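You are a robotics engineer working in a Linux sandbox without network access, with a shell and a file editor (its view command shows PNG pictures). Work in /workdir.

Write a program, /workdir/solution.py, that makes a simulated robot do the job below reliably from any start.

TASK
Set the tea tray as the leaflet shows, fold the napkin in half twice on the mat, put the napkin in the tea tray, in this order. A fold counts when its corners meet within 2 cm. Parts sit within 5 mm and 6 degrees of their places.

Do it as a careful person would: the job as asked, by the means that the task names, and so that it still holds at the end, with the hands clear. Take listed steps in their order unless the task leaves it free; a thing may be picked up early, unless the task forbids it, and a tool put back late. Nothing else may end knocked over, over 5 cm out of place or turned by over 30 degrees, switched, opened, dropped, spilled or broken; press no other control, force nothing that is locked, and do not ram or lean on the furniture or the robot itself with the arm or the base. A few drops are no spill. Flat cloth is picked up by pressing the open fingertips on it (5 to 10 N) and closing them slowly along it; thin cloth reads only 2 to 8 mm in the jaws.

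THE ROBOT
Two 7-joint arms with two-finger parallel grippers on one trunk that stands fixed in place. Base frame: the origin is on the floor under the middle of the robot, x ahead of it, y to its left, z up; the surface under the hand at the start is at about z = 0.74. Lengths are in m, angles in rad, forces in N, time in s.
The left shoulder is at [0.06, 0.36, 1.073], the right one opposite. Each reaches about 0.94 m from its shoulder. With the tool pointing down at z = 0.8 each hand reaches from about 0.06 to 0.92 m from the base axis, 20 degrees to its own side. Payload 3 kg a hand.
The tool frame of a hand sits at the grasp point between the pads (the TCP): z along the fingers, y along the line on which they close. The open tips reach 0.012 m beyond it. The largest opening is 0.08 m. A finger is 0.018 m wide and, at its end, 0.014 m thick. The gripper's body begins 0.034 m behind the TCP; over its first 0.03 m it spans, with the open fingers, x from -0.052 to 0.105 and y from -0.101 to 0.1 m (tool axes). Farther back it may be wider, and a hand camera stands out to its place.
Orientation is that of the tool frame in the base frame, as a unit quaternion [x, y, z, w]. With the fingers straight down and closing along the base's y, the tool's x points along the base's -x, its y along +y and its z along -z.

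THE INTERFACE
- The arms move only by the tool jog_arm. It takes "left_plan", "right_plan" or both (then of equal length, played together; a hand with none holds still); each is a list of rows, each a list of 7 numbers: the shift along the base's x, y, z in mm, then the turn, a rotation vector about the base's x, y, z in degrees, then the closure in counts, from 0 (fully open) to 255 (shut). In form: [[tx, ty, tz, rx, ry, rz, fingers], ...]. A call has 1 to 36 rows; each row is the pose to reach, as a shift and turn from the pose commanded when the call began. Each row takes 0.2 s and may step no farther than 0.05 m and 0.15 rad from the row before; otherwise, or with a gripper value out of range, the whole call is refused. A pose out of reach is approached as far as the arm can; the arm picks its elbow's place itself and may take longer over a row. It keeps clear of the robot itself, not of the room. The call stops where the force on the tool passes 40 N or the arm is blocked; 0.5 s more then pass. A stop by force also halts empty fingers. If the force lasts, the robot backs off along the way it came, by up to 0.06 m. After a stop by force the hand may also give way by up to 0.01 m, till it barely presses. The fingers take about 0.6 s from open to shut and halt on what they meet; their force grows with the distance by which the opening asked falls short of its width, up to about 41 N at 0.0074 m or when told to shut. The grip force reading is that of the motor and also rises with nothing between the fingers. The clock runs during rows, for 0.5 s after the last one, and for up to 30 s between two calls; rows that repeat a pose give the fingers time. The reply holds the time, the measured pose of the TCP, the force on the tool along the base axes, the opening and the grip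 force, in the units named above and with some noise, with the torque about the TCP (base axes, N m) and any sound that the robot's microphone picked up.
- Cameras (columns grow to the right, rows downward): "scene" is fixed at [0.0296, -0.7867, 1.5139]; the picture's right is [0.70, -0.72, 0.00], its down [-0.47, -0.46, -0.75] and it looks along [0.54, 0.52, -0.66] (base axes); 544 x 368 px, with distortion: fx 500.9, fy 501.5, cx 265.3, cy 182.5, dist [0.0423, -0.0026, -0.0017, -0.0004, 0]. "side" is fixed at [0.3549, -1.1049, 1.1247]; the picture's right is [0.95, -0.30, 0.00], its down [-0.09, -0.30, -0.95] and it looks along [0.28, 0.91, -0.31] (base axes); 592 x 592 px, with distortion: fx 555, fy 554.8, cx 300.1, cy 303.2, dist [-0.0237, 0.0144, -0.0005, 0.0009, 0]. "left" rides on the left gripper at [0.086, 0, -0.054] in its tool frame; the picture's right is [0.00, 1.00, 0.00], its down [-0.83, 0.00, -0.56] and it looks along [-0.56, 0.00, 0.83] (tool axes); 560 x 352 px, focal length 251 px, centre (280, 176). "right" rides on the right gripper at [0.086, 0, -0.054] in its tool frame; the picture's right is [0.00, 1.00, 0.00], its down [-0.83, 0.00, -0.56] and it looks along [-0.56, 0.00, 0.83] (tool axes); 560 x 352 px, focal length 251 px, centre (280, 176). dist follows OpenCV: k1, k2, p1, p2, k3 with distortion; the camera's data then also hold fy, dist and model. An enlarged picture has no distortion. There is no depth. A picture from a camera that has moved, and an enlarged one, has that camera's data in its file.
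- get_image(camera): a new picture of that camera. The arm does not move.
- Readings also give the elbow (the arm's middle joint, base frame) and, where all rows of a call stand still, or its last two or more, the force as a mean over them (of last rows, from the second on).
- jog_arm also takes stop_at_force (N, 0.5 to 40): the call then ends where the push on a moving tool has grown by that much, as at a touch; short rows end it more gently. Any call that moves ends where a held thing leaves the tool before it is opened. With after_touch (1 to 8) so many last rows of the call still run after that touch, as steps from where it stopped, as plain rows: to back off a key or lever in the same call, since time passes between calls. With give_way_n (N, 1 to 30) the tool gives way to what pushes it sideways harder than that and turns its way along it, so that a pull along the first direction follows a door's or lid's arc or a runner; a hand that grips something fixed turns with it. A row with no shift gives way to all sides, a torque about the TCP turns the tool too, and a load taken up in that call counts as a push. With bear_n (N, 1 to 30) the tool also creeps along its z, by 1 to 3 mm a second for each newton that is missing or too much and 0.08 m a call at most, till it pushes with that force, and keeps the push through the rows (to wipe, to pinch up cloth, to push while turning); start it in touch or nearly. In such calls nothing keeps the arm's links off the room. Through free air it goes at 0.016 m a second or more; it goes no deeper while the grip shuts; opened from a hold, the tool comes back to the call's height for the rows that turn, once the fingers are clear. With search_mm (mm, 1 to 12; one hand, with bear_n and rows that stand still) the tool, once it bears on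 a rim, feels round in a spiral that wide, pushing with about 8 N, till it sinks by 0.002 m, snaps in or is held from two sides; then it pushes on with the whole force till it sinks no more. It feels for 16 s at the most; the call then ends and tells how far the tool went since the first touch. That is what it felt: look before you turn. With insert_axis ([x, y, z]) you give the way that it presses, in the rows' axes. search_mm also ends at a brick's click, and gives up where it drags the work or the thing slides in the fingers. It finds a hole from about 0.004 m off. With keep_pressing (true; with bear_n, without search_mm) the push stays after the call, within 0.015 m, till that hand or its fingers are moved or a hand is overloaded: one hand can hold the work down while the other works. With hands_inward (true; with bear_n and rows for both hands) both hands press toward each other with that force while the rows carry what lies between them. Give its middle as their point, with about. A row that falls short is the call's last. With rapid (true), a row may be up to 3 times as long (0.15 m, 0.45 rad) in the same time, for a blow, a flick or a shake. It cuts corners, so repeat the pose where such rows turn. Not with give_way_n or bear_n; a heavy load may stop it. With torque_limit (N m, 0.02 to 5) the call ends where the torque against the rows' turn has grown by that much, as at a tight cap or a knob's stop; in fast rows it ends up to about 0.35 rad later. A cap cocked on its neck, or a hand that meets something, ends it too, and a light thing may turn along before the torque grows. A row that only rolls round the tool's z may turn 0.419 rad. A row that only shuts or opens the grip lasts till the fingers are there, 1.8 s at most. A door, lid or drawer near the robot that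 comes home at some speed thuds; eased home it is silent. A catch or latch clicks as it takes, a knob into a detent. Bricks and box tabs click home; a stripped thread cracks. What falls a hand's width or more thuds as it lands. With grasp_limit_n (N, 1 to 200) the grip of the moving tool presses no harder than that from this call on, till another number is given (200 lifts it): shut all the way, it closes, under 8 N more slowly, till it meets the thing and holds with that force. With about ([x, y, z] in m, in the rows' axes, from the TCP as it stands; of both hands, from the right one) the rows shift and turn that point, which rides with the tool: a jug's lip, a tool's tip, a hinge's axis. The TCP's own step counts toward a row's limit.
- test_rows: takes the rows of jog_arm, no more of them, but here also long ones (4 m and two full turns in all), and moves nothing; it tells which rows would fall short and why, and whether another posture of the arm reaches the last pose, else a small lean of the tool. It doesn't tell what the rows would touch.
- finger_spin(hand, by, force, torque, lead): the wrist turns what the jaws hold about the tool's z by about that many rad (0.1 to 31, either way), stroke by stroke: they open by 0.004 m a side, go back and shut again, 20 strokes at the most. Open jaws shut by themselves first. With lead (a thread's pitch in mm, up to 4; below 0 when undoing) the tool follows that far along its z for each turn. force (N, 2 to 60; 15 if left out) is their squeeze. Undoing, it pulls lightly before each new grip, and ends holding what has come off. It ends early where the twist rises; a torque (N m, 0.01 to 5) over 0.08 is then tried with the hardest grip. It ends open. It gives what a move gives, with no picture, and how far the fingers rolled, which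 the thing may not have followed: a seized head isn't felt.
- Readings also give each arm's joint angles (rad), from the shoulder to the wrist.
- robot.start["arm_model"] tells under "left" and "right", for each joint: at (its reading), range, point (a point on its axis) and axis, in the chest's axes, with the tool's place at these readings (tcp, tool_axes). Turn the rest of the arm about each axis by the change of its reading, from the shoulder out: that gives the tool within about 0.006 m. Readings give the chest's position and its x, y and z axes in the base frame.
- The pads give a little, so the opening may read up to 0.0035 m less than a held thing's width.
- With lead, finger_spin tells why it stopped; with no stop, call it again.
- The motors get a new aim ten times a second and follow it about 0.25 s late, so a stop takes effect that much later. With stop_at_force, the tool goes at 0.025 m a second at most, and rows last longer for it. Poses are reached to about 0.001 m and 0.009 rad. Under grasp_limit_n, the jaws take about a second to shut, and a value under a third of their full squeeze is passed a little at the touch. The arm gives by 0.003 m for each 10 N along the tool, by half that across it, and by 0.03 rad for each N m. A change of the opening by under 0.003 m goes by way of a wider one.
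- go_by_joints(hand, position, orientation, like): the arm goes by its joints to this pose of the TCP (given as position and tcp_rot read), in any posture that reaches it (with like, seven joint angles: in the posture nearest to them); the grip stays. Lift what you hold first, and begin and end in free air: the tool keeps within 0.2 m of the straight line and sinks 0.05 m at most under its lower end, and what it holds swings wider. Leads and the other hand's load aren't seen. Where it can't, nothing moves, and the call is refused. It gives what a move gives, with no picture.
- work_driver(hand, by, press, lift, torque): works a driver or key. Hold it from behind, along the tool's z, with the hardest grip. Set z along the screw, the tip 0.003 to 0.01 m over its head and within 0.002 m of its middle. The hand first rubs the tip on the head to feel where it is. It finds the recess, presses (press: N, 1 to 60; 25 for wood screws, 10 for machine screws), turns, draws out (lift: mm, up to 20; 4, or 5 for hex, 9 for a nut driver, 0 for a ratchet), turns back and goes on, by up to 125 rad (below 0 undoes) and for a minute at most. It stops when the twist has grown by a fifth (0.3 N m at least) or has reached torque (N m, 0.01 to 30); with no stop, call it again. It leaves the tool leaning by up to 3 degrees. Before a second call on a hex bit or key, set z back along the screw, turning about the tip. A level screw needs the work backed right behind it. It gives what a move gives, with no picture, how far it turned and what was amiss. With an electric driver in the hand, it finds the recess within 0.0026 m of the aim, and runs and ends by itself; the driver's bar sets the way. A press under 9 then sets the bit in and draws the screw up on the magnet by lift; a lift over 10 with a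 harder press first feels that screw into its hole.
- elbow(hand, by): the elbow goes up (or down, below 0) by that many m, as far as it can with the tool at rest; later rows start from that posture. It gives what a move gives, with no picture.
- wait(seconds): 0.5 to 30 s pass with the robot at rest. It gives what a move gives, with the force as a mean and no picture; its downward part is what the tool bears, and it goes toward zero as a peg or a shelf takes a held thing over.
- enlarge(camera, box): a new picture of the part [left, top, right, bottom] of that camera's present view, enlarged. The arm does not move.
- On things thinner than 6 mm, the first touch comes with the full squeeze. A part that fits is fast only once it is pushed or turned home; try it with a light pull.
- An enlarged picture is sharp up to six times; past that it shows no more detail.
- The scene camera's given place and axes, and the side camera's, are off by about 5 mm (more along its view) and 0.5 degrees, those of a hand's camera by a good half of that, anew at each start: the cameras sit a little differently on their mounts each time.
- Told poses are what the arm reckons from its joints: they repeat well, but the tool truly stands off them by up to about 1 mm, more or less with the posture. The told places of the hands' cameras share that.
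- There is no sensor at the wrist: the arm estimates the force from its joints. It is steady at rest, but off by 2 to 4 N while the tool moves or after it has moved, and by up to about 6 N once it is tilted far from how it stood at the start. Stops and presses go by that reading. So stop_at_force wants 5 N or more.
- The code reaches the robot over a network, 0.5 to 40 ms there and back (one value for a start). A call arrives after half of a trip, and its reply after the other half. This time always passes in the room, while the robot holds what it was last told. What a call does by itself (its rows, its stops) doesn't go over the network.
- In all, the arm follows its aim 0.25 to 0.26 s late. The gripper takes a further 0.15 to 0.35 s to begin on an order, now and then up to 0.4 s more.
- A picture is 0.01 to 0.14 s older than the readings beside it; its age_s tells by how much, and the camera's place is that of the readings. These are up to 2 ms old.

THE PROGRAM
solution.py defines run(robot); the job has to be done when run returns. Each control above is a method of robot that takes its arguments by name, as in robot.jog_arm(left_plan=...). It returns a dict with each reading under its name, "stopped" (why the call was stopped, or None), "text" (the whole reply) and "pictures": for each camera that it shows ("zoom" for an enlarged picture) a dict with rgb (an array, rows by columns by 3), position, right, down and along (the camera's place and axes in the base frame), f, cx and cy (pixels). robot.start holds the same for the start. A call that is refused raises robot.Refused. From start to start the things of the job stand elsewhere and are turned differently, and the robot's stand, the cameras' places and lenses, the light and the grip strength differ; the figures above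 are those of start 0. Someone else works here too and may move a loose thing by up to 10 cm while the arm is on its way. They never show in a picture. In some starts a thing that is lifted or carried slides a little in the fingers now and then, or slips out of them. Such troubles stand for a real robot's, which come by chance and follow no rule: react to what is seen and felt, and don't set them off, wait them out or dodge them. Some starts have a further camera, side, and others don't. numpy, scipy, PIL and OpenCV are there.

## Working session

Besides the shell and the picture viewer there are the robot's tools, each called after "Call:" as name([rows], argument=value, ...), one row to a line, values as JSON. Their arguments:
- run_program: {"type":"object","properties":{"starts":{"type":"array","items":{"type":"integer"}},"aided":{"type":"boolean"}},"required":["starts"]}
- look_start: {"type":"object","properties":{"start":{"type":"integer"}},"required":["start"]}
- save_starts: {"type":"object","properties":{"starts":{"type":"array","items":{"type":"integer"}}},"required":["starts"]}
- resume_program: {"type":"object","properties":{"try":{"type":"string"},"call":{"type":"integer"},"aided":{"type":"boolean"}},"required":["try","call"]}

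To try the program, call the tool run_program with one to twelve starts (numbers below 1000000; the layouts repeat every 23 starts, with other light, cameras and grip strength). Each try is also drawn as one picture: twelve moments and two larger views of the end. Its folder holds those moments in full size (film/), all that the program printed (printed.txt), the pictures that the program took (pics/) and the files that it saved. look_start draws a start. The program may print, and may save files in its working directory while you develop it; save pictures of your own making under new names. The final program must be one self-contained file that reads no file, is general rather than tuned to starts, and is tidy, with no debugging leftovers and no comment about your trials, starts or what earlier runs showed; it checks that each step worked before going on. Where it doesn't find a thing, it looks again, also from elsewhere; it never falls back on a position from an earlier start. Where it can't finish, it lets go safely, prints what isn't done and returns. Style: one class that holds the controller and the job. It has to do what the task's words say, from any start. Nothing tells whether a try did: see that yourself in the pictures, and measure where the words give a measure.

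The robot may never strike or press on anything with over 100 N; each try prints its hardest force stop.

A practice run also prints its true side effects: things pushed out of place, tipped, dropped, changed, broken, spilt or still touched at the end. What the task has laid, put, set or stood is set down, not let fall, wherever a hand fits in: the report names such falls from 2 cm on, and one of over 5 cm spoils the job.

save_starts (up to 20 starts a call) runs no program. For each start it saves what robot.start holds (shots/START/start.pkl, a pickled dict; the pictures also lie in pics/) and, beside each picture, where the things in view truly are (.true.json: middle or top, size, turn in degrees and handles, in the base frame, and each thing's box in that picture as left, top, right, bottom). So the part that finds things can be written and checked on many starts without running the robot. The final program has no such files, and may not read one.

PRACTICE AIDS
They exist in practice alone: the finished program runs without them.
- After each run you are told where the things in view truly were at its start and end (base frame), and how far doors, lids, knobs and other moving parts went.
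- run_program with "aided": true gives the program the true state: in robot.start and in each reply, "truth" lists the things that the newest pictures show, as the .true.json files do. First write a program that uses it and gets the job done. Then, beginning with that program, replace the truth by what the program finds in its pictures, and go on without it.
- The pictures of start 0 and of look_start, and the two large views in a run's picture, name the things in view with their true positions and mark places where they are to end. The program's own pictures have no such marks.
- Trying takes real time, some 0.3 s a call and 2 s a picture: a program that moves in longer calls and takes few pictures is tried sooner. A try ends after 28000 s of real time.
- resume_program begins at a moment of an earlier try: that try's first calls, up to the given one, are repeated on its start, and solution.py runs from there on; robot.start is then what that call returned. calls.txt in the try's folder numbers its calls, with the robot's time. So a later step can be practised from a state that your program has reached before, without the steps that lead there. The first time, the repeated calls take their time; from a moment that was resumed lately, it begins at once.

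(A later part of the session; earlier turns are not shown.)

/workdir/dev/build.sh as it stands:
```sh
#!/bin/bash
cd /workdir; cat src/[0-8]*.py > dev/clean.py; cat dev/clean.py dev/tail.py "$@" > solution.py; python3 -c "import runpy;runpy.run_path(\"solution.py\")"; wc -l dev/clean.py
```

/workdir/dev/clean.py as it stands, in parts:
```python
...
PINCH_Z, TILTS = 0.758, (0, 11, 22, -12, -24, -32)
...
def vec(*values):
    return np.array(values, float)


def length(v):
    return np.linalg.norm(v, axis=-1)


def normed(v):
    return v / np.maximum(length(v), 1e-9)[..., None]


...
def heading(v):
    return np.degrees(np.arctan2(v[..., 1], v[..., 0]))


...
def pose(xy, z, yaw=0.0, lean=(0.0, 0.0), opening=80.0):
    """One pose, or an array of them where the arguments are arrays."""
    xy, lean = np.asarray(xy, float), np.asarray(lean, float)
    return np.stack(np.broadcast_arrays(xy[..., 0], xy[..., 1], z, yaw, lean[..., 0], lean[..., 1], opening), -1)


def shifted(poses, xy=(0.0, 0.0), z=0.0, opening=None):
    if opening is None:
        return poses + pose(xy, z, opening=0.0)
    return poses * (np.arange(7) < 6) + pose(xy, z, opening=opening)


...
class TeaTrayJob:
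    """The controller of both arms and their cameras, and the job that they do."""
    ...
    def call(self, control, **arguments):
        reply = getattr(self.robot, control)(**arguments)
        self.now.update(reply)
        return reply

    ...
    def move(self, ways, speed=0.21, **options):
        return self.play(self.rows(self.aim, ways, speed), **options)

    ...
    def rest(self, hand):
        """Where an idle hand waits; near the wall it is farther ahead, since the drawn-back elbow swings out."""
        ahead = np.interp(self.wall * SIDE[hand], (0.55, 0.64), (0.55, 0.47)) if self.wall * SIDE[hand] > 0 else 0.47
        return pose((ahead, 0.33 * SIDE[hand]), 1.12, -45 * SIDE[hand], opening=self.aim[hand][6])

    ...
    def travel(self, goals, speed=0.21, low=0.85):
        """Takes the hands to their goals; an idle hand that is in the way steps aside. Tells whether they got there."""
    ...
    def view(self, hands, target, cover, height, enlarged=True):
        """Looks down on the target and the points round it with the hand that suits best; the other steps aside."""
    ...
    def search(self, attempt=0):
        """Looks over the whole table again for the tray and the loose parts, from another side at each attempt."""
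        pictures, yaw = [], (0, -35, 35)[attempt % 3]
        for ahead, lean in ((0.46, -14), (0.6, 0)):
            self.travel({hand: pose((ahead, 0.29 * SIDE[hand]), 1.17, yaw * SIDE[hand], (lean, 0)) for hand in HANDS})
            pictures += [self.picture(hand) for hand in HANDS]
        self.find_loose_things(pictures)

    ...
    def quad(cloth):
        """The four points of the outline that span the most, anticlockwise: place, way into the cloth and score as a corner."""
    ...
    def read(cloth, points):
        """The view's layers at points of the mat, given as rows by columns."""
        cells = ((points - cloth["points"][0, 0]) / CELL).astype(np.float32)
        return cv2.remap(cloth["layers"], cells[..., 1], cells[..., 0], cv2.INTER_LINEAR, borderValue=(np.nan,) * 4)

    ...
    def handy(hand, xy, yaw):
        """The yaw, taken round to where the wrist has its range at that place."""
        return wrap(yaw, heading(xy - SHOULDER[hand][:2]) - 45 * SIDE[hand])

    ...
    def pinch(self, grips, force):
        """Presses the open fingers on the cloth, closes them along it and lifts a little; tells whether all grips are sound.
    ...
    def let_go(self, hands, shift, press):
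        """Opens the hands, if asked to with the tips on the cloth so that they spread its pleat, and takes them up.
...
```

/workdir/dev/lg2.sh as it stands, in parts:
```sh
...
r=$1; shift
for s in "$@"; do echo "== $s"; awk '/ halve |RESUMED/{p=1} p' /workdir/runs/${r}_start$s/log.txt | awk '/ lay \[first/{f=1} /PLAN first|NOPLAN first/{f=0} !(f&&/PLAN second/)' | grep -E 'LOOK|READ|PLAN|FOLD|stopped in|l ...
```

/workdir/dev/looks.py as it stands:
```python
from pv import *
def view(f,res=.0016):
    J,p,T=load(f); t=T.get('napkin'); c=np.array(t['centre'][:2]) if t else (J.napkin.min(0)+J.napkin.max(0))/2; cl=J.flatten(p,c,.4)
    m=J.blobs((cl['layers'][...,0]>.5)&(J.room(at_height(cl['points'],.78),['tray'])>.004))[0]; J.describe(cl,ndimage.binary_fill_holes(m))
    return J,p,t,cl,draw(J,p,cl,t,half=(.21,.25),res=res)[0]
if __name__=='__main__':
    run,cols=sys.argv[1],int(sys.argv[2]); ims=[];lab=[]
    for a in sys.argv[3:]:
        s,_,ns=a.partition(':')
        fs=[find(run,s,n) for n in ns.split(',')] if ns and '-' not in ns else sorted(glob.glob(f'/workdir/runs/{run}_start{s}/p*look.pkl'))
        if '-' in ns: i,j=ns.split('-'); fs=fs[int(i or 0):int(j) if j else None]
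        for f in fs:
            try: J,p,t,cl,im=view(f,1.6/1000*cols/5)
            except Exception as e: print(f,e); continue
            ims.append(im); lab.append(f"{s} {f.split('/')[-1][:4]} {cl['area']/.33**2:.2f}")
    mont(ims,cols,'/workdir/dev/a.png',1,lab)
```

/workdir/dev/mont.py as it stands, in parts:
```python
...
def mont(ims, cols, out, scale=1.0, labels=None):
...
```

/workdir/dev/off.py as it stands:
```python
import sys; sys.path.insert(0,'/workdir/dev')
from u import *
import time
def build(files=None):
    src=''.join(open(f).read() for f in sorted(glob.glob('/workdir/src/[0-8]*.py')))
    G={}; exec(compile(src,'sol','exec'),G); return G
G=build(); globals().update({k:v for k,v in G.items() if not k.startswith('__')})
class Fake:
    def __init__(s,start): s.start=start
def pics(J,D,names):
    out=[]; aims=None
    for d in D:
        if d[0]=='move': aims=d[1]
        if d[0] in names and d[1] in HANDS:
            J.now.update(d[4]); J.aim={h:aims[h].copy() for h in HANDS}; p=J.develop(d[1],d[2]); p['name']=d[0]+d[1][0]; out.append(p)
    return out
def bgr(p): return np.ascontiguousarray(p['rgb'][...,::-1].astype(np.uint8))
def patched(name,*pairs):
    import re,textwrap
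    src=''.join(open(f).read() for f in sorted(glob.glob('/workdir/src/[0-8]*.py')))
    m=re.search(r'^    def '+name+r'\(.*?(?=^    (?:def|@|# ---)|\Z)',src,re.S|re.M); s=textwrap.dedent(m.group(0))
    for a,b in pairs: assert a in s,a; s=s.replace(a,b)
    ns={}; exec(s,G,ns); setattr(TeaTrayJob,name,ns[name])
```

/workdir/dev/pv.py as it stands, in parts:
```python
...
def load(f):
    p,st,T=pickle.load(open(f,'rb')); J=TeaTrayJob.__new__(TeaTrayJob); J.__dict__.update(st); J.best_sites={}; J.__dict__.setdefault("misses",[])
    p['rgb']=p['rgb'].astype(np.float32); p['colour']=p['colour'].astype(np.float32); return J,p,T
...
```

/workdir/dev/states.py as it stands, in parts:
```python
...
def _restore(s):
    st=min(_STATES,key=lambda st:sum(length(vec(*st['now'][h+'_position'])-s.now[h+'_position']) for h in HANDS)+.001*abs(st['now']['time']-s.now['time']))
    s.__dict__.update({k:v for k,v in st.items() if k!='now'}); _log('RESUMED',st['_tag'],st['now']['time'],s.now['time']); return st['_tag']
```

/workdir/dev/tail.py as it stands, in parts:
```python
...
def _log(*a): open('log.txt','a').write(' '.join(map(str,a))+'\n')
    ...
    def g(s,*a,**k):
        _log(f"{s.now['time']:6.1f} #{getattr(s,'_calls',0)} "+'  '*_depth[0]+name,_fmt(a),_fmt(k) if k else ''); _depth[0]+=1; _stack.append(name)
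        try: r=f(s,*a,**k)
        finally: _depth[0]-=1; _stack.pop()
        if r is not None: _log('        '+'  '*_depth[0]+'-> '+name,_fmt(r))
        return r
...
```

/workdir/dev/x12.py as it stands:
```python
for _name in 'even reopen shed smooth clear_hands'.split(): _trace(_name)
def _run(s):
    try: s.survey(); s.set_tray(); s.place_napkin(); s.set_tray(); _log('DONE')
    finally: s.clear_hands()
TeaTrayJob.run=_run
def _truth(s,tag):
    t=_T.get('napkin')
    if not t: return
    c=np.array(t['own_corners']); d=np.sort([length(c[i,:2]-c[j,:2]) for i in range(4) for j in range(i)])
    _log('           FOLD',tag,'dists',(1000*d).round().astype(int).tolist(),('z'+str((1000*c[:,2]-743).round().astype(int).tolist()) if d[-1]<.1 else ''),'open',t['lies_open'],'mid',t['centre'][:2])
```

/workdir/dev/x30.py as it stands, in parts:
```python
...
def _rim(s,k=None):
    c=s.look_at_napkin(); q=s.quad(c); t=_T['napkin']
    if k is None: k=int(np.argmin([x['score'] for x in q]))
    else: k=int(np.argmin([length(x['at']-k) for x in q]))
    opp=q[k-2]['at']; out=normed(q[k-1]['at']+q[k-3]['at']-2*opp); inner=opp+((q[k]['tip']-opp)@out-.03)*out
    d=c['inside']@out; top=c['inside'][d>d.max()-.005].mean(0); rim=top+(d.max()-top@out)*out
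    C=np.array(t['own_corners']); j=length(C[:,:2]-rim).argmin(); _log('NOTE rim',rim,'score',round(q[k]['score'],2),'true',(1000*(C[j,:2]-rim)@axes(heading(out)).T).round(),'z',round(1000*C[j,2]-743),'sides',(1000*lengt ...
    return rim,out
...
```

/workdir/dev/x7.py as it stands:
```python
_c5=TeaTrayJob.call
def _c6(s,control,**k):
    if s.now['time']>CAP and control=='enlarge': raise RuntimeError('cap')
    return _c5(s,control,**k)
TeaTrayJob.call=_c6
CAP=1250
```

View /workdir/dev/a.png

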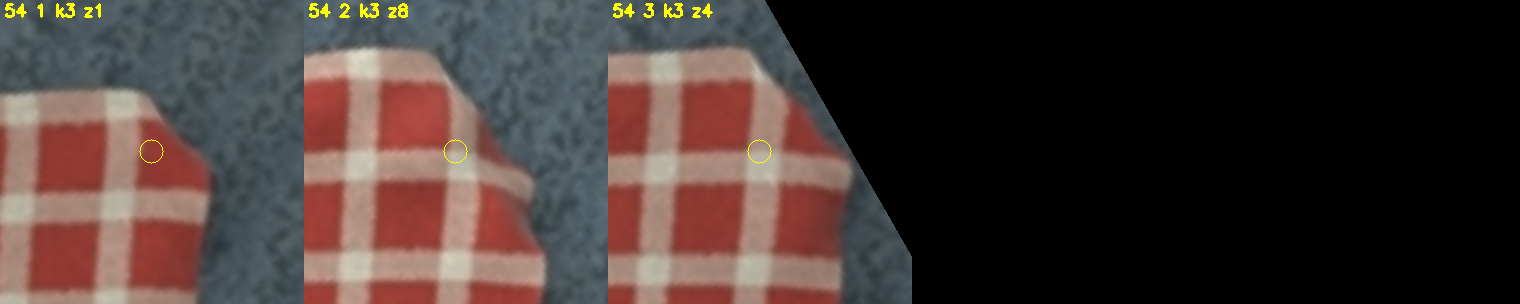

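```bash
cd /workdir/dev; cat > flap2.py <<'E'
from pv import *
import re,os
for d in sorted(glob.glob('/workdir/runs/098_*')+glob.glob('/workdir/runs/100_*')):
    log=open(d+'/log.txt').read().split('\n'); last=None; held=set(); C=None; out=[]
    for l in log:
        m=re.search(r'PLAN (sheet|square|rope|triangle|first) cost \S+ site \[(.*?)\](.*)',l)
        if m and 'NOPLAN' not in l and C is not None:
            G=np.array([[float(x) for x in g.split()] for g in re.findall(r'[lr] \[(.*?)\]',m.group(3))]); last=m.group(1); held={int(length(C[:,:2]-g).argmin()) for g in G}
            if last in('sheet','square'): out.append(f"\n   {last}{sorted(held)} y{float(m.group(2).split(',')[2]):.0f}")
        m=re.search(r'LOOK p(\d+) area (\S+)',l)
        if m:
            f=glob.glob(d+f'/p{int(m.group(1)):03d}_*.pkl')[0]; T=pickle.load(open(f,'rb'))[2]; C=np.array(T['napkin']['own_corners'])
            if last in('sheet','square') and float(m.group(2))>.9:
                J,p,t,cl,im=view(f); q=J.quad(cl); s=''
                for k in range(4):
                    o=normed(C[k,:2]-C[:,:2].mean(0)); dep=(cl['inside'][length(cl['inside']-C[k,:2])<.07]@o).max()-C[k,:2]@o if (length(cl['inside']-C[k,:2])<.07).any() else 0
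                    sc=min(q,key=lambda x:length(x['tip']-C[k,:2]))['score']
                    if dep>.003 or sc<.7: z=1000*C[k,2]-743; s+=f"{k}{'H' if k in held else 'T'}{'u' if z<3 else 'o'}{1000*dep:.0f}"+','
                out.append(s[:-1] or '.')
    print(d[-11:],' '.join(out),flush=True)
E
time python3 flap2.py 2>&1 | grep -vE 'y-?[0-9]+ ?$' | cut -c1-200
```

```text
/098_start0 
Traceback (most recent call last):
  File "/workdir/dev/flap2.py", line 14, in <module>
    J,p,t,cl,im=view(f); q=J.quad(cl); s=''
                ^^^^
NameError: name 'view' is not defined
real	0m1.155s
user	0m0.777s
sys	0m0.235s
```

```bash
cd /workdir/dev; sed -i 's/^from pv import/from looks import/' flap2.py; time python3 flap2.py 2>&1 | grep -vE 'y-?[0-9]+ ?$' | cut -c1-200
```

```text
/098_start0 
/098_start1 
   sheet[0, 1] y180 0Ho3,3Tu26 3Tu12 0Ho3,3Tu13 3Tu12 0Ho3,3To14 3Tu11 3Tu12 3Tu11 3Tu12 3Tu10 
   square[0, 1] y180 3Tu13 3Tu7 3Tu14 3Tu12 3Tu13 3To17 3To14 3Tu10 . 3Tu8 3Tu12 3Tu2 .
098_start13 
   sheet[1, 2] y180 3Tu22 2Hu-6,3Tu21 3Tu19 3Tu19 3Tu21 3Tu21 3Tu21 3Tu20 
098_start17 
   sheet[0, 1] y180 1Hu9 . . 1Ho10 1Ho2 1Ho3 . 
/098_start2 
   sheet[0, 1] y180 1Hu1,3To18 1Hu1,3To18 3To20 3To20 3To21 3To30 3To29 3To27 3To18 2To4,3To16 3To15 3To16 3To15 3To17 
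   sheet[1, 3] y180 3Ho13 3Ho19 2To4,3Ho11 3Ho12 3Ho13 2To5,3Ho9 3Ho8 3Ho5 3Ho6 3Ho4 
098_start21 
   sheet[1, 2] y180 0To4,1Hu8 1Hu-4 . 1Ho17 1Ho16 1Ho5 1Ho7 1Ho4 
/098_start3 
   sheet[1, 2] y345 0Tu7,1Hu3 . . 2Ho-1 . 
/098_start4 
   sheet[1, 2] y180 . 2Hu-10 2Hu-7 2Hu-10 2Hu-9 2Hu-8 0To4 
/098_start5 
   sheet[0, 1] y180 2To3,3To4 
   sheet[0, 1] y180 1Hu25,2Tu8 
   square[0, 1] y180 0Hu9,1Hu2,2Tu6 1Hu2,2Tu8 1Hu4,2Tu11 1Hu4,2Tu11 1Hu3,2Tu11 1Hu4,2Tu10,3To4 2Tu10,3To4
/098_start6 
/098_start8 
   sheet[0, 1] y180 0Hu28 0Hu15 . 
   sheet[0, 2] y0 2Hu11 . 2Hu2 2Hu-2 1To4 
   sheet[0, 3] y0 3Ho2 . 
   sheet[0, 1] y0 0Ho6,1Hu-1 . 
/098_start9 
   sheet[1, 2] y180 0To5,1Hu16,2Hu0,3To5 0To4,2Hu-1,3To5 0To3 
100_start46 
   sheet[0, 3] y180 0Ho8,2Tu19,3Ho26 0Ho6,2Tu13,3Ho24 3Ho25 0Ho4,1To4,3Ho19 3Ho20 3Ho21 3Ho23 3Ho22 
   square[2, 3] y-0 2Ho5,3Ho12 3Ho22 
   square[2, 3] y-0 3Ho20 0To4,1To4,3Ho22 1To5,3Ho20 3Ho24 0To4,3Ho24 0Tu-2,3Ho22 
100_start47 
100_start48 
100_start49 
   square[2, 3] y75 2Hu-6 . . 
   square[1, 2] y180 2Hu1,3Tu7 3Tu12 3Tu12 3Tu5 
100_start50 
100_start52 
   sheet[0, 3] y180 0Ho6 . 0Ho3
100_start54 
   sheet[0, 1] y180 3Tu23 3Tu13 3Tu12 3Tu12 1Hu5,2Tu5,3Tu10 2Tu13,3Tu12 2Tu6,3Tu10 2Tu-6,3Tu10 
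   sheet[1, 2] y180 1Hu-4,3Tu13 3Tu11 3Tu12 3Tu13 3Tu11 2Hu-6,3Tu11 2Hu-7,3Tu11 3Tu12 2Hu-11,3Tu12 
   square[0, 3] y0 3Hu12 3Hu9 2Tu-10 2Tu1 . 
   sheet[0, 2] y0 2Ho31,3Tu7 2Hu7 . 
   sheet[0, 2] y180 3To26
100_start55 
   sheet[1, 2] y180 1Hu15,2Hu-9 1Hu0 . . 
   sheet[0, 3] y180 1Tu20 1Tu1 1Tu3 1Tu2 0Hu4,1Tu2 .
100_start56 
   sheet[0, 3] y180 1To17 1To5 1To10 1To16 1To13
100_start58 
   square[0, 1] y-0 1Ho19,2Tu22 1Ho5,2Tu26 2To7 1Hu8,2To4 
   sheet[0, 1] y15 0Ho4,1Hu0,3To18 0Ho4,1Hu0,3To12 1Hu0,3To15 3To12 2To9,3To12 
   sheet[0, 1] y15 1Hu-1,3To10 2To6,3To12
100_start63 
   square[1, 2] y-0 3Tu12 3Tu10 3Tu12 . 3Tu-1 . 3Tu4 
   square[0, 3] y180 3Hu5 3Hu10 3Hu8 3Hu7 3Hu0 3Hu1
100_start65 
   square[0, 1] y15 2Tu4 . 0Hu-10 . 
   sheet[2, 3] y195 2Ho-1,3Hu-2 3Hu-2 . . . . 
real	1m10.463s
user	1m7.263s
sys	0m5.066s
```

```bash
cd /workdir/dev; grep -h -A12 'def _peek' *.py | head -20 | cut -c1-260; cat x12.py | head -0; ls ../runs/100_start54/pics | head -5; ls ../runs/101_start54
```

```text
def _peek(s,tag,at,half=.13):
    r=s.robot.get_image(camera='scene')['pictures']['scene']
    ax=np.array([r['right'],r['down'],r['along']]).T; l=(vec(*at)-vec(*r['position']))@ax; c=l[:2]/l[2]*r['f']+[r['cx'],r['cy']]; h=half/l[2]*r['f']
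    z=s.robot.enlarge(camera='scene',box=[int(max(c[0]-h,0)),int(max(c[1]-h,0)),int(min(c[0]+h,543)),int(min(c[1]+h,367))])['pictures']['zoom']
    cv2.imwrite(f'peek_{tag}.png',np.asarray(z['rgb'])[...,::-1])
def _shot(s,h,tag): 
    z=s.robot.enlarge(camera=h,box=[160,110,400,300])['pictures']['zoom']; cv2.imwrite(f'peek_{tag}.png',np.asarray(z['rgb'])[...,::-1]); _log('   NOTE',tag,'w',s.width(h),'g',s.now[h+'_finger_force'],'z',s.now[h+'_position'][2],s.now[h+'_force'])
000_left.json
000_left.png
000_right.json
000_right.png
000_scene.json
calls.txt
film
film.png
log.txt
p001_look.pkl
p002_look.pkl
p003_look.pkl
p004_look.pkl
pics
printed.txt
solution.py
```

```bash
cd /workdir/dev; cat > pk.py <<'E'
def _peek(s,tag,at,half=.13):
    r=s.robot.get_image(camera='scene')['pictures']['scene']
    ax=np.array([r['right'],r['down'],r['along']]).T; l=(vec(*at)-vec(*r['position']))@ax; c=l[:2]/l[2]*r['f']+[r['cx'],r['cy']]; h=half/l[2]*r['f']
    z=s.call('enlarge',camera='scene',box=[int(max(c[0]-h,0)),int(max(c[1]-h,0)),int(min(c[0]+h,543)),int(min(c[1]+h,367))])['pictures']['zoom']
    cv2.imwrite(f'peek_{tag}.png',np.asarray(z['rgb'])[...,::-1]); _log('NOTE',tag,np.array(_T['napkin']['own_corners']).tolist())
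E
cat > peeks.py <<'E'
from pv import *
fs=sorted(glob.glob(f'/workdir/runs/{sys.argv[1]}_start*/peek_*.png')); w=int(sys.argv[2]) if len(sys.argv)>2 else 380
mont([cv2.resize(cv2.imread(f),(w,w)) for f in fs],1540//w,'/workdir/dev/a.png',1,[f.split('peek_')[-1][:-4] for f in fs])
E
cat > x31.py <<'E'
def _run(s):
    tag=_restore(s); rim,out=_rim(s); h='right'
    at=rim-.08*out; yaw=s.handy(h,at,heading(out)); down=pose(at,PINCH_Z,yaw,(0,0),46)
    s.travel({h:shifted(down,z=.095),'left':s.rest('left')})
    s.pinch({h:dict(down=down,sweep=vec(0,0),bare=False,layers=1,thick=.02)},7)
    _peek(s,'a',[*rim,.76],.09)
    s.move({h:[pose(at+.03*out,.80,yaw,(0,0),0)]},.08); _peek(s,'b',[*rim,.77],.09)
    s.move({h:[pose(at+.06*out,.86,yaw,(0,0),0)]},.08); _peek(s,'c',[*rim,.79],.09)
    s.move({h:[pose(at+.03*out,.825,yaw,(0,0),0)]},.08); _peek(s,'d',[*rim,.78],.09)
    s.move({h:[pose(at-.0*out,.81,yaw,(0,0),0)]},.08); _peek(s,'e',[*rim,.77],.09)
    s.move({h:[pose(at-.03*out,.795,yaw,(0,0),0)]},.08); _peek(s,'f',[*rim,.77],.09)
    s.move({h:[pose(at-.06*out,.765,yaw,(0,0),0)]},.08); _peek(s,'g',[*rim,.76],.09)
    s.let_go([h],vec(0,0),True); _rim(s,rim-.03*out); _peek(s,'h',[*rim,.76],.09)
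TeaTrayJob.run=_run
E
./build.sh dev/c1.py dev/x12.py dev/x7.py dev/states.py dev/x30.py dev/pk.py dev/x31.py
```

```text
1945 dev/clean.py
```

Call:
resume_program(try="100_start54", call=197, aided=true)

```text
start 54: the program ran to its end; ended at 436 s after 40 calls; force stops 0; side effects: none; picture: runs/102_start54/film.png
truly, at the start (base frame, m): tea tray middle [0.728, 0.393, 0.751], turned -45.0 degrees; tea caddy middle [0.607, -0.414, 0.776], turned -32.0 degrees; sugar tin middle [0.874, -0.491, 0.767], turned 142.0 degrees; milk powder tin middle [0.726, -0.421, 0.765], turned -179.0 degrees; enamel cup middle [0.675, -0.512, 0.771], turned -76.0 degrees; napkin middle [0.714, -0.093, 0.761], its own corners [[0.746, -0.165, 0.747], [0.746, -0.072, 0.744], [0.695, -0.044, 0.787], [0.662, -0.191, 0.744]], 28% lying open; mat top [0.73, -0.095, 0.743], turned 90.0 degrees; tea tray top [0.701, 0.42, 0.746], turned -45.0 degrees; tea tray leaflet middle [0.388, 0.068, 0.873], turned 92.0 degrees
truly, at the end (base frame, m): tea tray middle [0.728, 0.393, 0.751], turned -45.0 degrees; tea caddy middle [0.872, 0.389, 0.782], turned -32.0 degrees; sugar tin middle [0.827, 0.342, 0.773], turned 120.0 degrees; milk powder tin middle [0.781, 0.296, 0.771], turned -179.0 degrees; enamel cup middle [0.735, 0.248, 0.777], turned -78.0 degrees; napkin middle [0.7, -0.085, 0.75], its own corners [[0.88, 0.009, 0.744], [0.556, 0.065, 0.744], [0.617, -0.263, 0.745], [0.748, -0.13, 0.759]], 60% lying open; mat top [0.73, -0.095, 0.743], turned 90.0 degrees; tea tray top [0.701, 0.42, 0.746], turned -45.0 degrees; tea tray leaflet middle [0.388, 0.068, 0.873], turned 92.0 degrees
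```

```bash
cd /workdir; grep -E 'NOTE|RESUMED|Error' runs/102_start54/log.txt | cut -c1-150; cd dev; python3 peeks.py 102
```

```text
RESUMED 100:54:43 384.7 384.7
NOTE rim [ 0.8143 -0.1917] score 0.4 true [-12.  -3.] z 1 sides [315. 317. 453.]
NOTE a [[0.835, 0.102, 0.744], [0.501, 0.132, 0.741], [0.523, -0.203, 0.741], [0.782, -0.171, 0.748]]
NOTE b [[0.849, 0.073, 0.744], [0.523, 0.105, 0.741], [0.553, -0.225, 0.744], [0.797, -0.193, 0.782]]
NOTE c [[0.879, 0.017, 0.744], [0.556, 0.066, 0.744], [0.611, -0.259, 0.744], [0.818, -0.214, 0.842]]
NOTE d [[0.879, 0.017, 0.744], [0.556, 0.065, 0.744], [0.612, -0.259, 0.744], [0.798, -0.193, 0.808]]
NOTE e [[0.88, 0.017, 0.744], [0.556, 0.065, 0.744], [0.612, -0.259, 0.744], [0.777, -0.171, 0.792]]
NOTE f [[0.88, 0.016, 0.744], [0.556, 0.065, 0.744], [0.615, -0.26, 0.744], [0.757, -0.149, 0.779]]
NOTE g [[0.88, 0.015, 0.744], [0.556, 0.065, 0.744], [0.617, -0.259, 0.748], [0.745, -0.123, 0.76]]
NOTE rim [ 0.7557 -0.1794] score 0.4 true [-40.  30.] z 16 sides [187. 192. 274.]
NOTE h [[0.88, 0.009, 0.744], [0.556, 0.065, 0.744], [0.617, -0.263, 0.745], [0.748, -0.13, 0.759]]
```

View /workdir/dev/a.png

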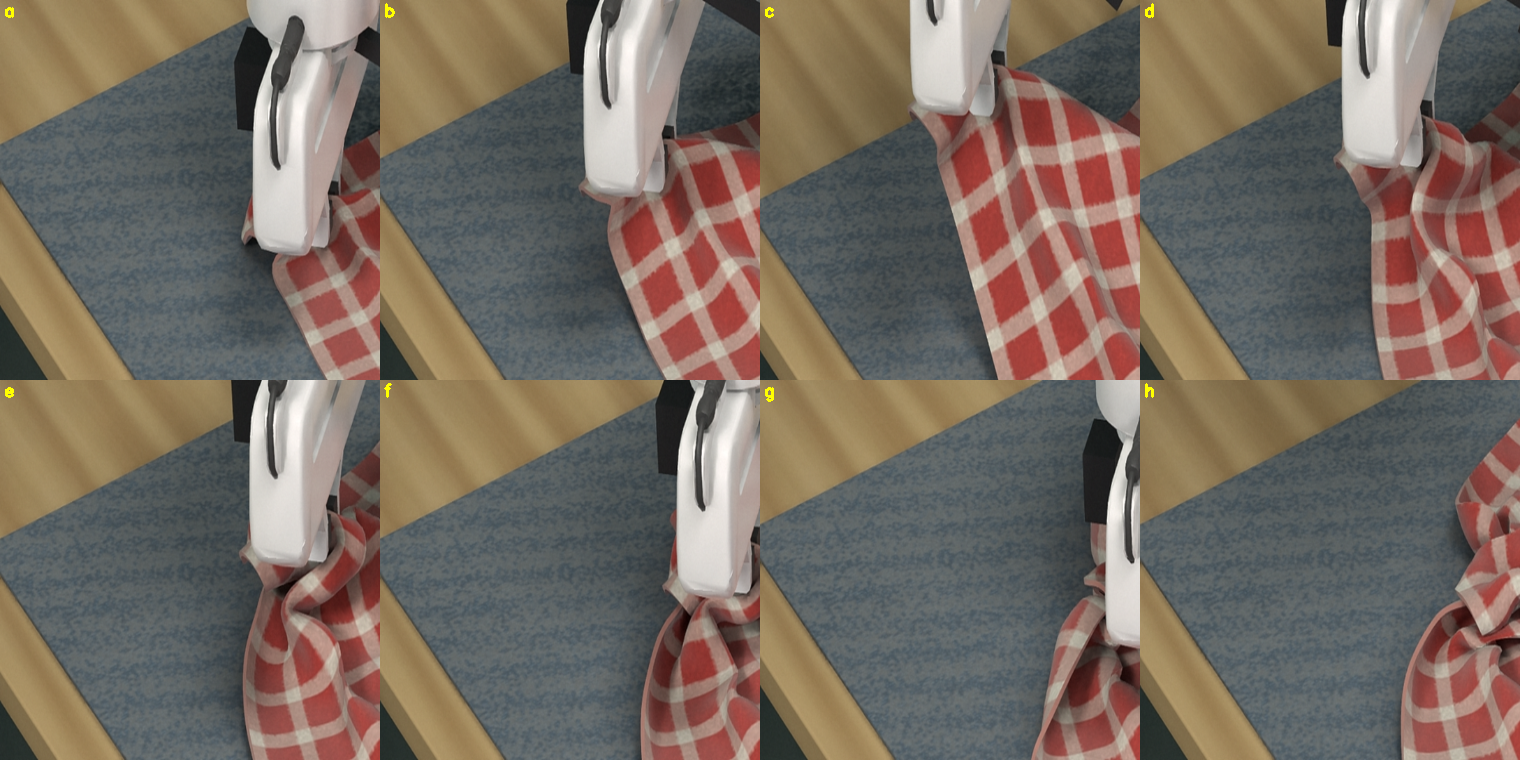

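```bash
cd /workdir/dev; python3 looks.py 100 5 56:32,34,37,39,41,43,45,47,49,52,54,56,58,60,63,66,69,72,73,75; grep -E 'PLAN (rope|sheet|tri)|pinch|w0\.[0-9]+ g' ../runs/100_start56/log.txt | awk '/PLAN rope/{p=1} p' | grep -E 'PLAN|w0.0[01]' | grep -vE 'touch|PLAN second' | sed -E 's/ +/ /g; s/[lr]\[[^]]*\] F\[[^]]*\] //g; s/ g[0-9.]+//g' | awk '/PLAN/{printf "\n%s",$0;next}{printf "%s",substr($0,1,50)}' | head -18 | cut -c1-230
```

```text
 PLAN rope cost 0.12 site [0.7011, 0.2391, 75.1489] l [0.705 0.081] -47>-105 t0 L12 . w0.0016 
 PLAN sheet cost 1.05 site [0.5445, -0.0481, 195.1489] r [ 0.687 -0.129] 94>60 t11 L44 l [ 0.565 -0.01 ] -172>-210 t-24 L24 . w0.0044 w0.0  . w0.0046  . w0.0 w0.0018 stopped in row 17 (left hand): the . w0.0099 w0.0041 stopped in 
 PLAN rope cost 1.46 site [0.7011, 0.2391, 75.1489] l [ 0.677 -0.088] -28>-105 t0 L12 . w0.0028 
 PLAN rope cost 1.33 site [0.7011, 0.2391, 75.1489] l [0.7 0.251] -117>-105 t0 L12 . w0.0067 
 PLAN rope cost 1.32 site [0.7011, 0.2391, 75.1489] l [0.721 0.253] -117>-105 t0 L12 . w0.0113 
 PLAN rope cost 1.33 site [0.7011, 0.2391, 75.1489] l [0.703 0.242] -120>-105 t0 L12 . w0.0037 
 PLAN rope cost 0.26 site [0.7694, 0.2193, 60.1489] l [0.677 0.006] -63>60 t0 L12 . w0.0106 
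 PLAN rope cost 0.43 site [0.7694, 0.2193, 60.1489] l [ 0.704 -0.005] -48>60 t0 L12 . w0.0032 
 PLAN sheet cost 5.45 site [0.5445, -0.0481, 195.1489] r [ 0.659 -0.049] 95>60 t22 L44 l [0.575 0.042] -184>-210 t-24 L24 . w0.0 w0.0018  . w0.0062  . w0.0021 w0.0 stopped in row 13 (right hand): th
 PLAN rope cost 0.33 site [0.7011, 0.2391, 75.1489] l [0.743 0.116] -177>-105 t0 L12 . w0.0064 
 PLAN rope cost 0.57 site [0.7011, 0.2391, 75.1489] l [0.611 0.013] 21>-105 t0 L12 . w0.0053 
 PLAN rope cost 1.34 site [0.7011, 0.2391, 75.1489] l [0.696 0.223] -101>-105 t0 L12 . w0.0076 
 PLAN rope cost -0.30 site [0.7011, 0.2391, 75.1489] l [ 0.668 -0.049] 74>-105 t-12 L12 . w0.0018 
 PLAN triangle cost 0.00 site [0.7749, 0.0461, 0.1489] l [0.702 0.228] -113>-90 t0 L0 r [ 0.622 -0.124] 75>90 t0 L0 . w0.0023  . w0.0062 
 PLAN sheet cost 1.36 site [0.5199, 0.0455, 180.1489] r [ 0.774 -0.135] 91>45 t0 L32 l [0.622 0.035] -1>-45 t0 L22 . w0.003 w0.0062  . w0.006 w0.0087 stopped in row 2 (right hand): t
 PLAN sheet cost 0.38 site [0.5199, 0.0455, 180.1489] r [ 0.526 -0.07 ] 78>45 t0 L32 l [0.508 0.185] -44>-45 t-12 L22 . w0.0032  . w0.0025  . w0.0179 w0.0182 stopped in row 3 (right hand): 
 PLAN sheet cost 0.98 site [0.5199, 0.0455, 180.1489] r [ 0.526 -0.074] 44>45 t0 L32 l [0.513 0.176] -43>-45 t-12 L22 . w0.0067  . w0.0025 
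```

View /workdir/dev/a.png

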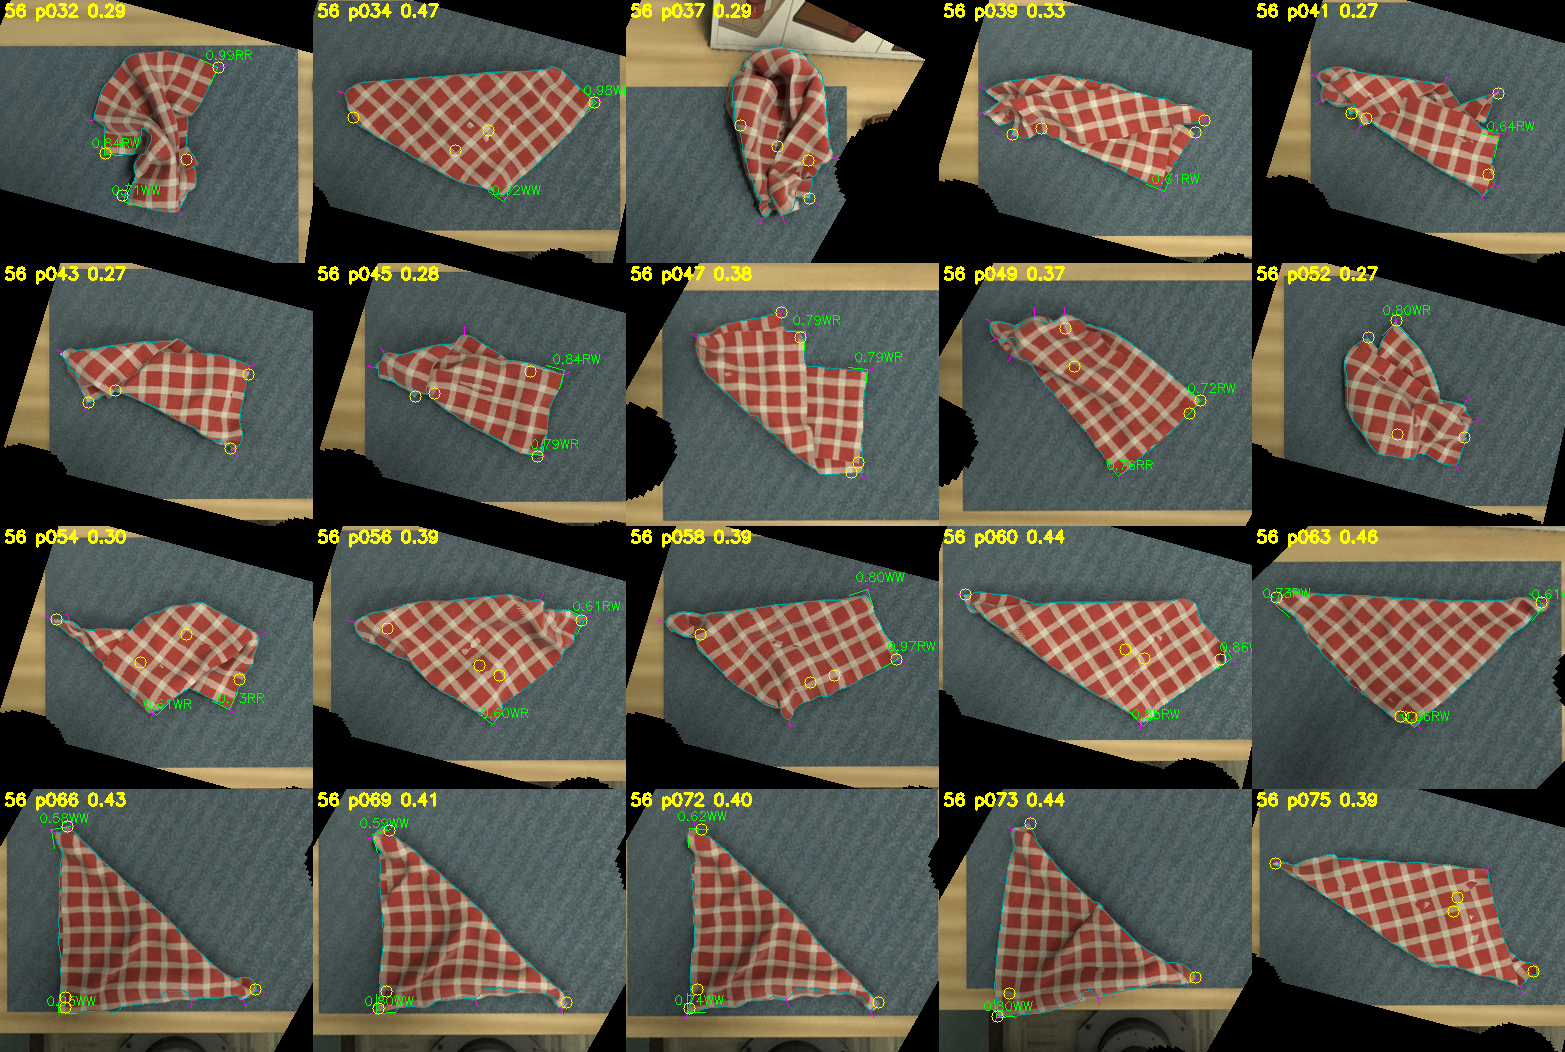

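```bash
cd /workdir/runs; for d in $(ls -d 0[6-9]*_start* 100_*); do if grep -q 'PLAN second' $d/log.txt 2>/dev/null; then o=$(grep -ho 'grips + vec(\*([0-9.-]* \* frame\[1\]' $d/solution.py | grep -o '0\.[0-9]*' | head -1); w=$(grep -A1 '"second": dict' $d/solution.py | tr -d '\n' | grep -oE 'way=.*\)\), +covers|leave=[0-9.]+' | tr -d ' \n' | sed 's/covers//'); r=$(awk '/ lay \[second/{p=1} p&&/FOLD +dists \[[0-9]+, [0-9]+, [0-9]+, [0-9]+, [0-9]+, [0-9][0-9]?\]/{q=1} q&&/READ/{print; exit}' $d/log.txt | sed -E 's/ +/ /g; s/, /,/g; s/.*w /w/; s/\[[0-9. ]+\] //; s/true//'); [ -n "$r" ] && echo "$d off=$o $w $r"; fi; done | cut -c1-230
```

```text
061_start7 off=0.002 way=((-0.22,0.93),(-0.17,0.89),(-0.045,0.785),(0,0.77)),leave=0.012 w[9,10]  [[],[[10,11],[6,0],[1,-9],[11,10]]]
062_start0 off=0.002 way=((-0.22,0.93),(-0.17,0.89),(-0.045,0.785),(0,0.77)),leave=0.012 w[2,8]  [[],[[0,-5],[8,4],[17,9],[2,1]]]
062_start1 off=0.002 way=((-0.22,0.93),(-0.17,0.89),(-0.045,0.785),(0,0.77)),leave=0.012 w[15,-63]  [[],[[-9,-4],[-8,14],[-18,13],[-9,2]]]
062_start10 off=0.002 way=((-0.22,0.93),(-0.17,0.89),(-0.045,0.785),(0,0.77)),leave=0.012 w[1,0]  [[],[[0,3],[-1,-3],[1,0],[26,19]]]
062_start20 off=0.002 way=((-0.22,0.93),(-0.17,0.89),(-0.045,0.785),(0,0.77)),leave=0.012 w[-17,29]  [[],[[18,-19],[11,18],[5,6],[29,-10]]]
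062_start3 off=0.002 way=((-0.22,0.93),(-0.17,0.89),(-0.045,0.785),(0,0.77)),leave=0.012 w[9,11]  [[],[[12,-2],[5,-2],[1,-3],[0,9]]]
062_start9 off=0.002 way=((-0.22,0.93),(-0.17,0.89),(-0.045,0.785),(0,0.77)),leave=0.012 w[16,10]  [[],[[17,4],[4,0],[14,2],[10,-1]]]
080_start24 off=0.005 way=((-0.22,0.93),(-0.17,0.89),(-0.045,0.785),(0,0.77)),leave=0.012 w[13,11]  [[],[[-2,-1],[-3,-3],[0,-2],[15,7]]]
080_start40 off=0.005 way=((-0.22,0.93),(-0.17,0.89),(-0.045,0.785),(0,0.77)),leave=0.012 w[-14,19]  [[],[[0,5],[16,-17],[4,-24],[-3,-10]]]
080_start42 off=0.005 way=((-0.22,0.93),(-0.17,0.89),(-0.045,0.785),(0,0.77)),leave=0.012  READ none
084_start24 off=0.005 way=((-0.22,0.93),(-0.17,0.89),(-0.045,0.785),(0,0.77)),leave=0.012 w[-36,9]  [[],[[1,-6],[-2,-10],[0,40],[17,17]]]
085_start24 off=0.005 way=((-0.22,0.93),(-0.17,0.89),(-0.045,0.785),(0,0.77)),leave=0.012 w[-4,9]  [[],[[5,-4],[-3,-3],[-1,-1],[10,7]]]
098_start17 off=0.005 way=((-0.22,0.93),(-0.17,0.89),(-0.045,0.785),(0,0.77)),leave=0.012 w[20,-13]  [[],[[-11,16],[-15,11],[-18,5],[-2,-1]]]
098_start3 off=0.005 way=((-0.22,0.93),(-0.17,0.89),(-0.045,0.785),(0,0.77)),leave=0.012 w[19,16]  [[],[[3,-6],[1,-4],[15,5],[5,6]]]
100_start52 off=0.007 way=((-0.22,0.93),(-0.17,0.89),(-0.045,0.785),(0,0.77)),leave=0.012 w[-7,23] est42  [[],[[7,-37],[13,-33],[-1,0],[-1,-34]]]
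100_start55 off=0.007 way=((-0.22,0.93),(-0.17,0.89),(-0.045,0.785),(0,0.77)),leave=0.012 w[-25,-8] est25  [[],[[0,1],[8,8],[-19,-13],[-19,21]]]
100_start58 off=0.007 way=((-0.22,0.93),(-0.17,0.89),(-0.045,0.785),(0,0.77)),leave=0.012 w[12,10] est14  [[],[[9,5],[-1,3],[0,-6],[20,12]]]
100_start65 off=0.007 way=((-0.22,0.93),(-0.17,0.89),(-0.045,0.785),(0,0.77)),leave=0.012 w[4,22] est46  [[],[[1,-1],[22,-15],[5,-17],[16,-9]]]
```

```bash
cd /workdir/dev; python3 looks.py 100 5 49:58,61,97,100 54:70,73,74,88,91 63:140,143 65:95,98 46:79,82; cp a.png b.png;  python3 looks.py 098 5 8:51,54,88,91 9:46; python3 -c "
import cv2,numpy as np
a,b=cv2.imread('b.png'),cv2.imread('a.png'); cv2.imwrite('a.png',np.vstack([a,b]))"
```

```text
(no output)
```

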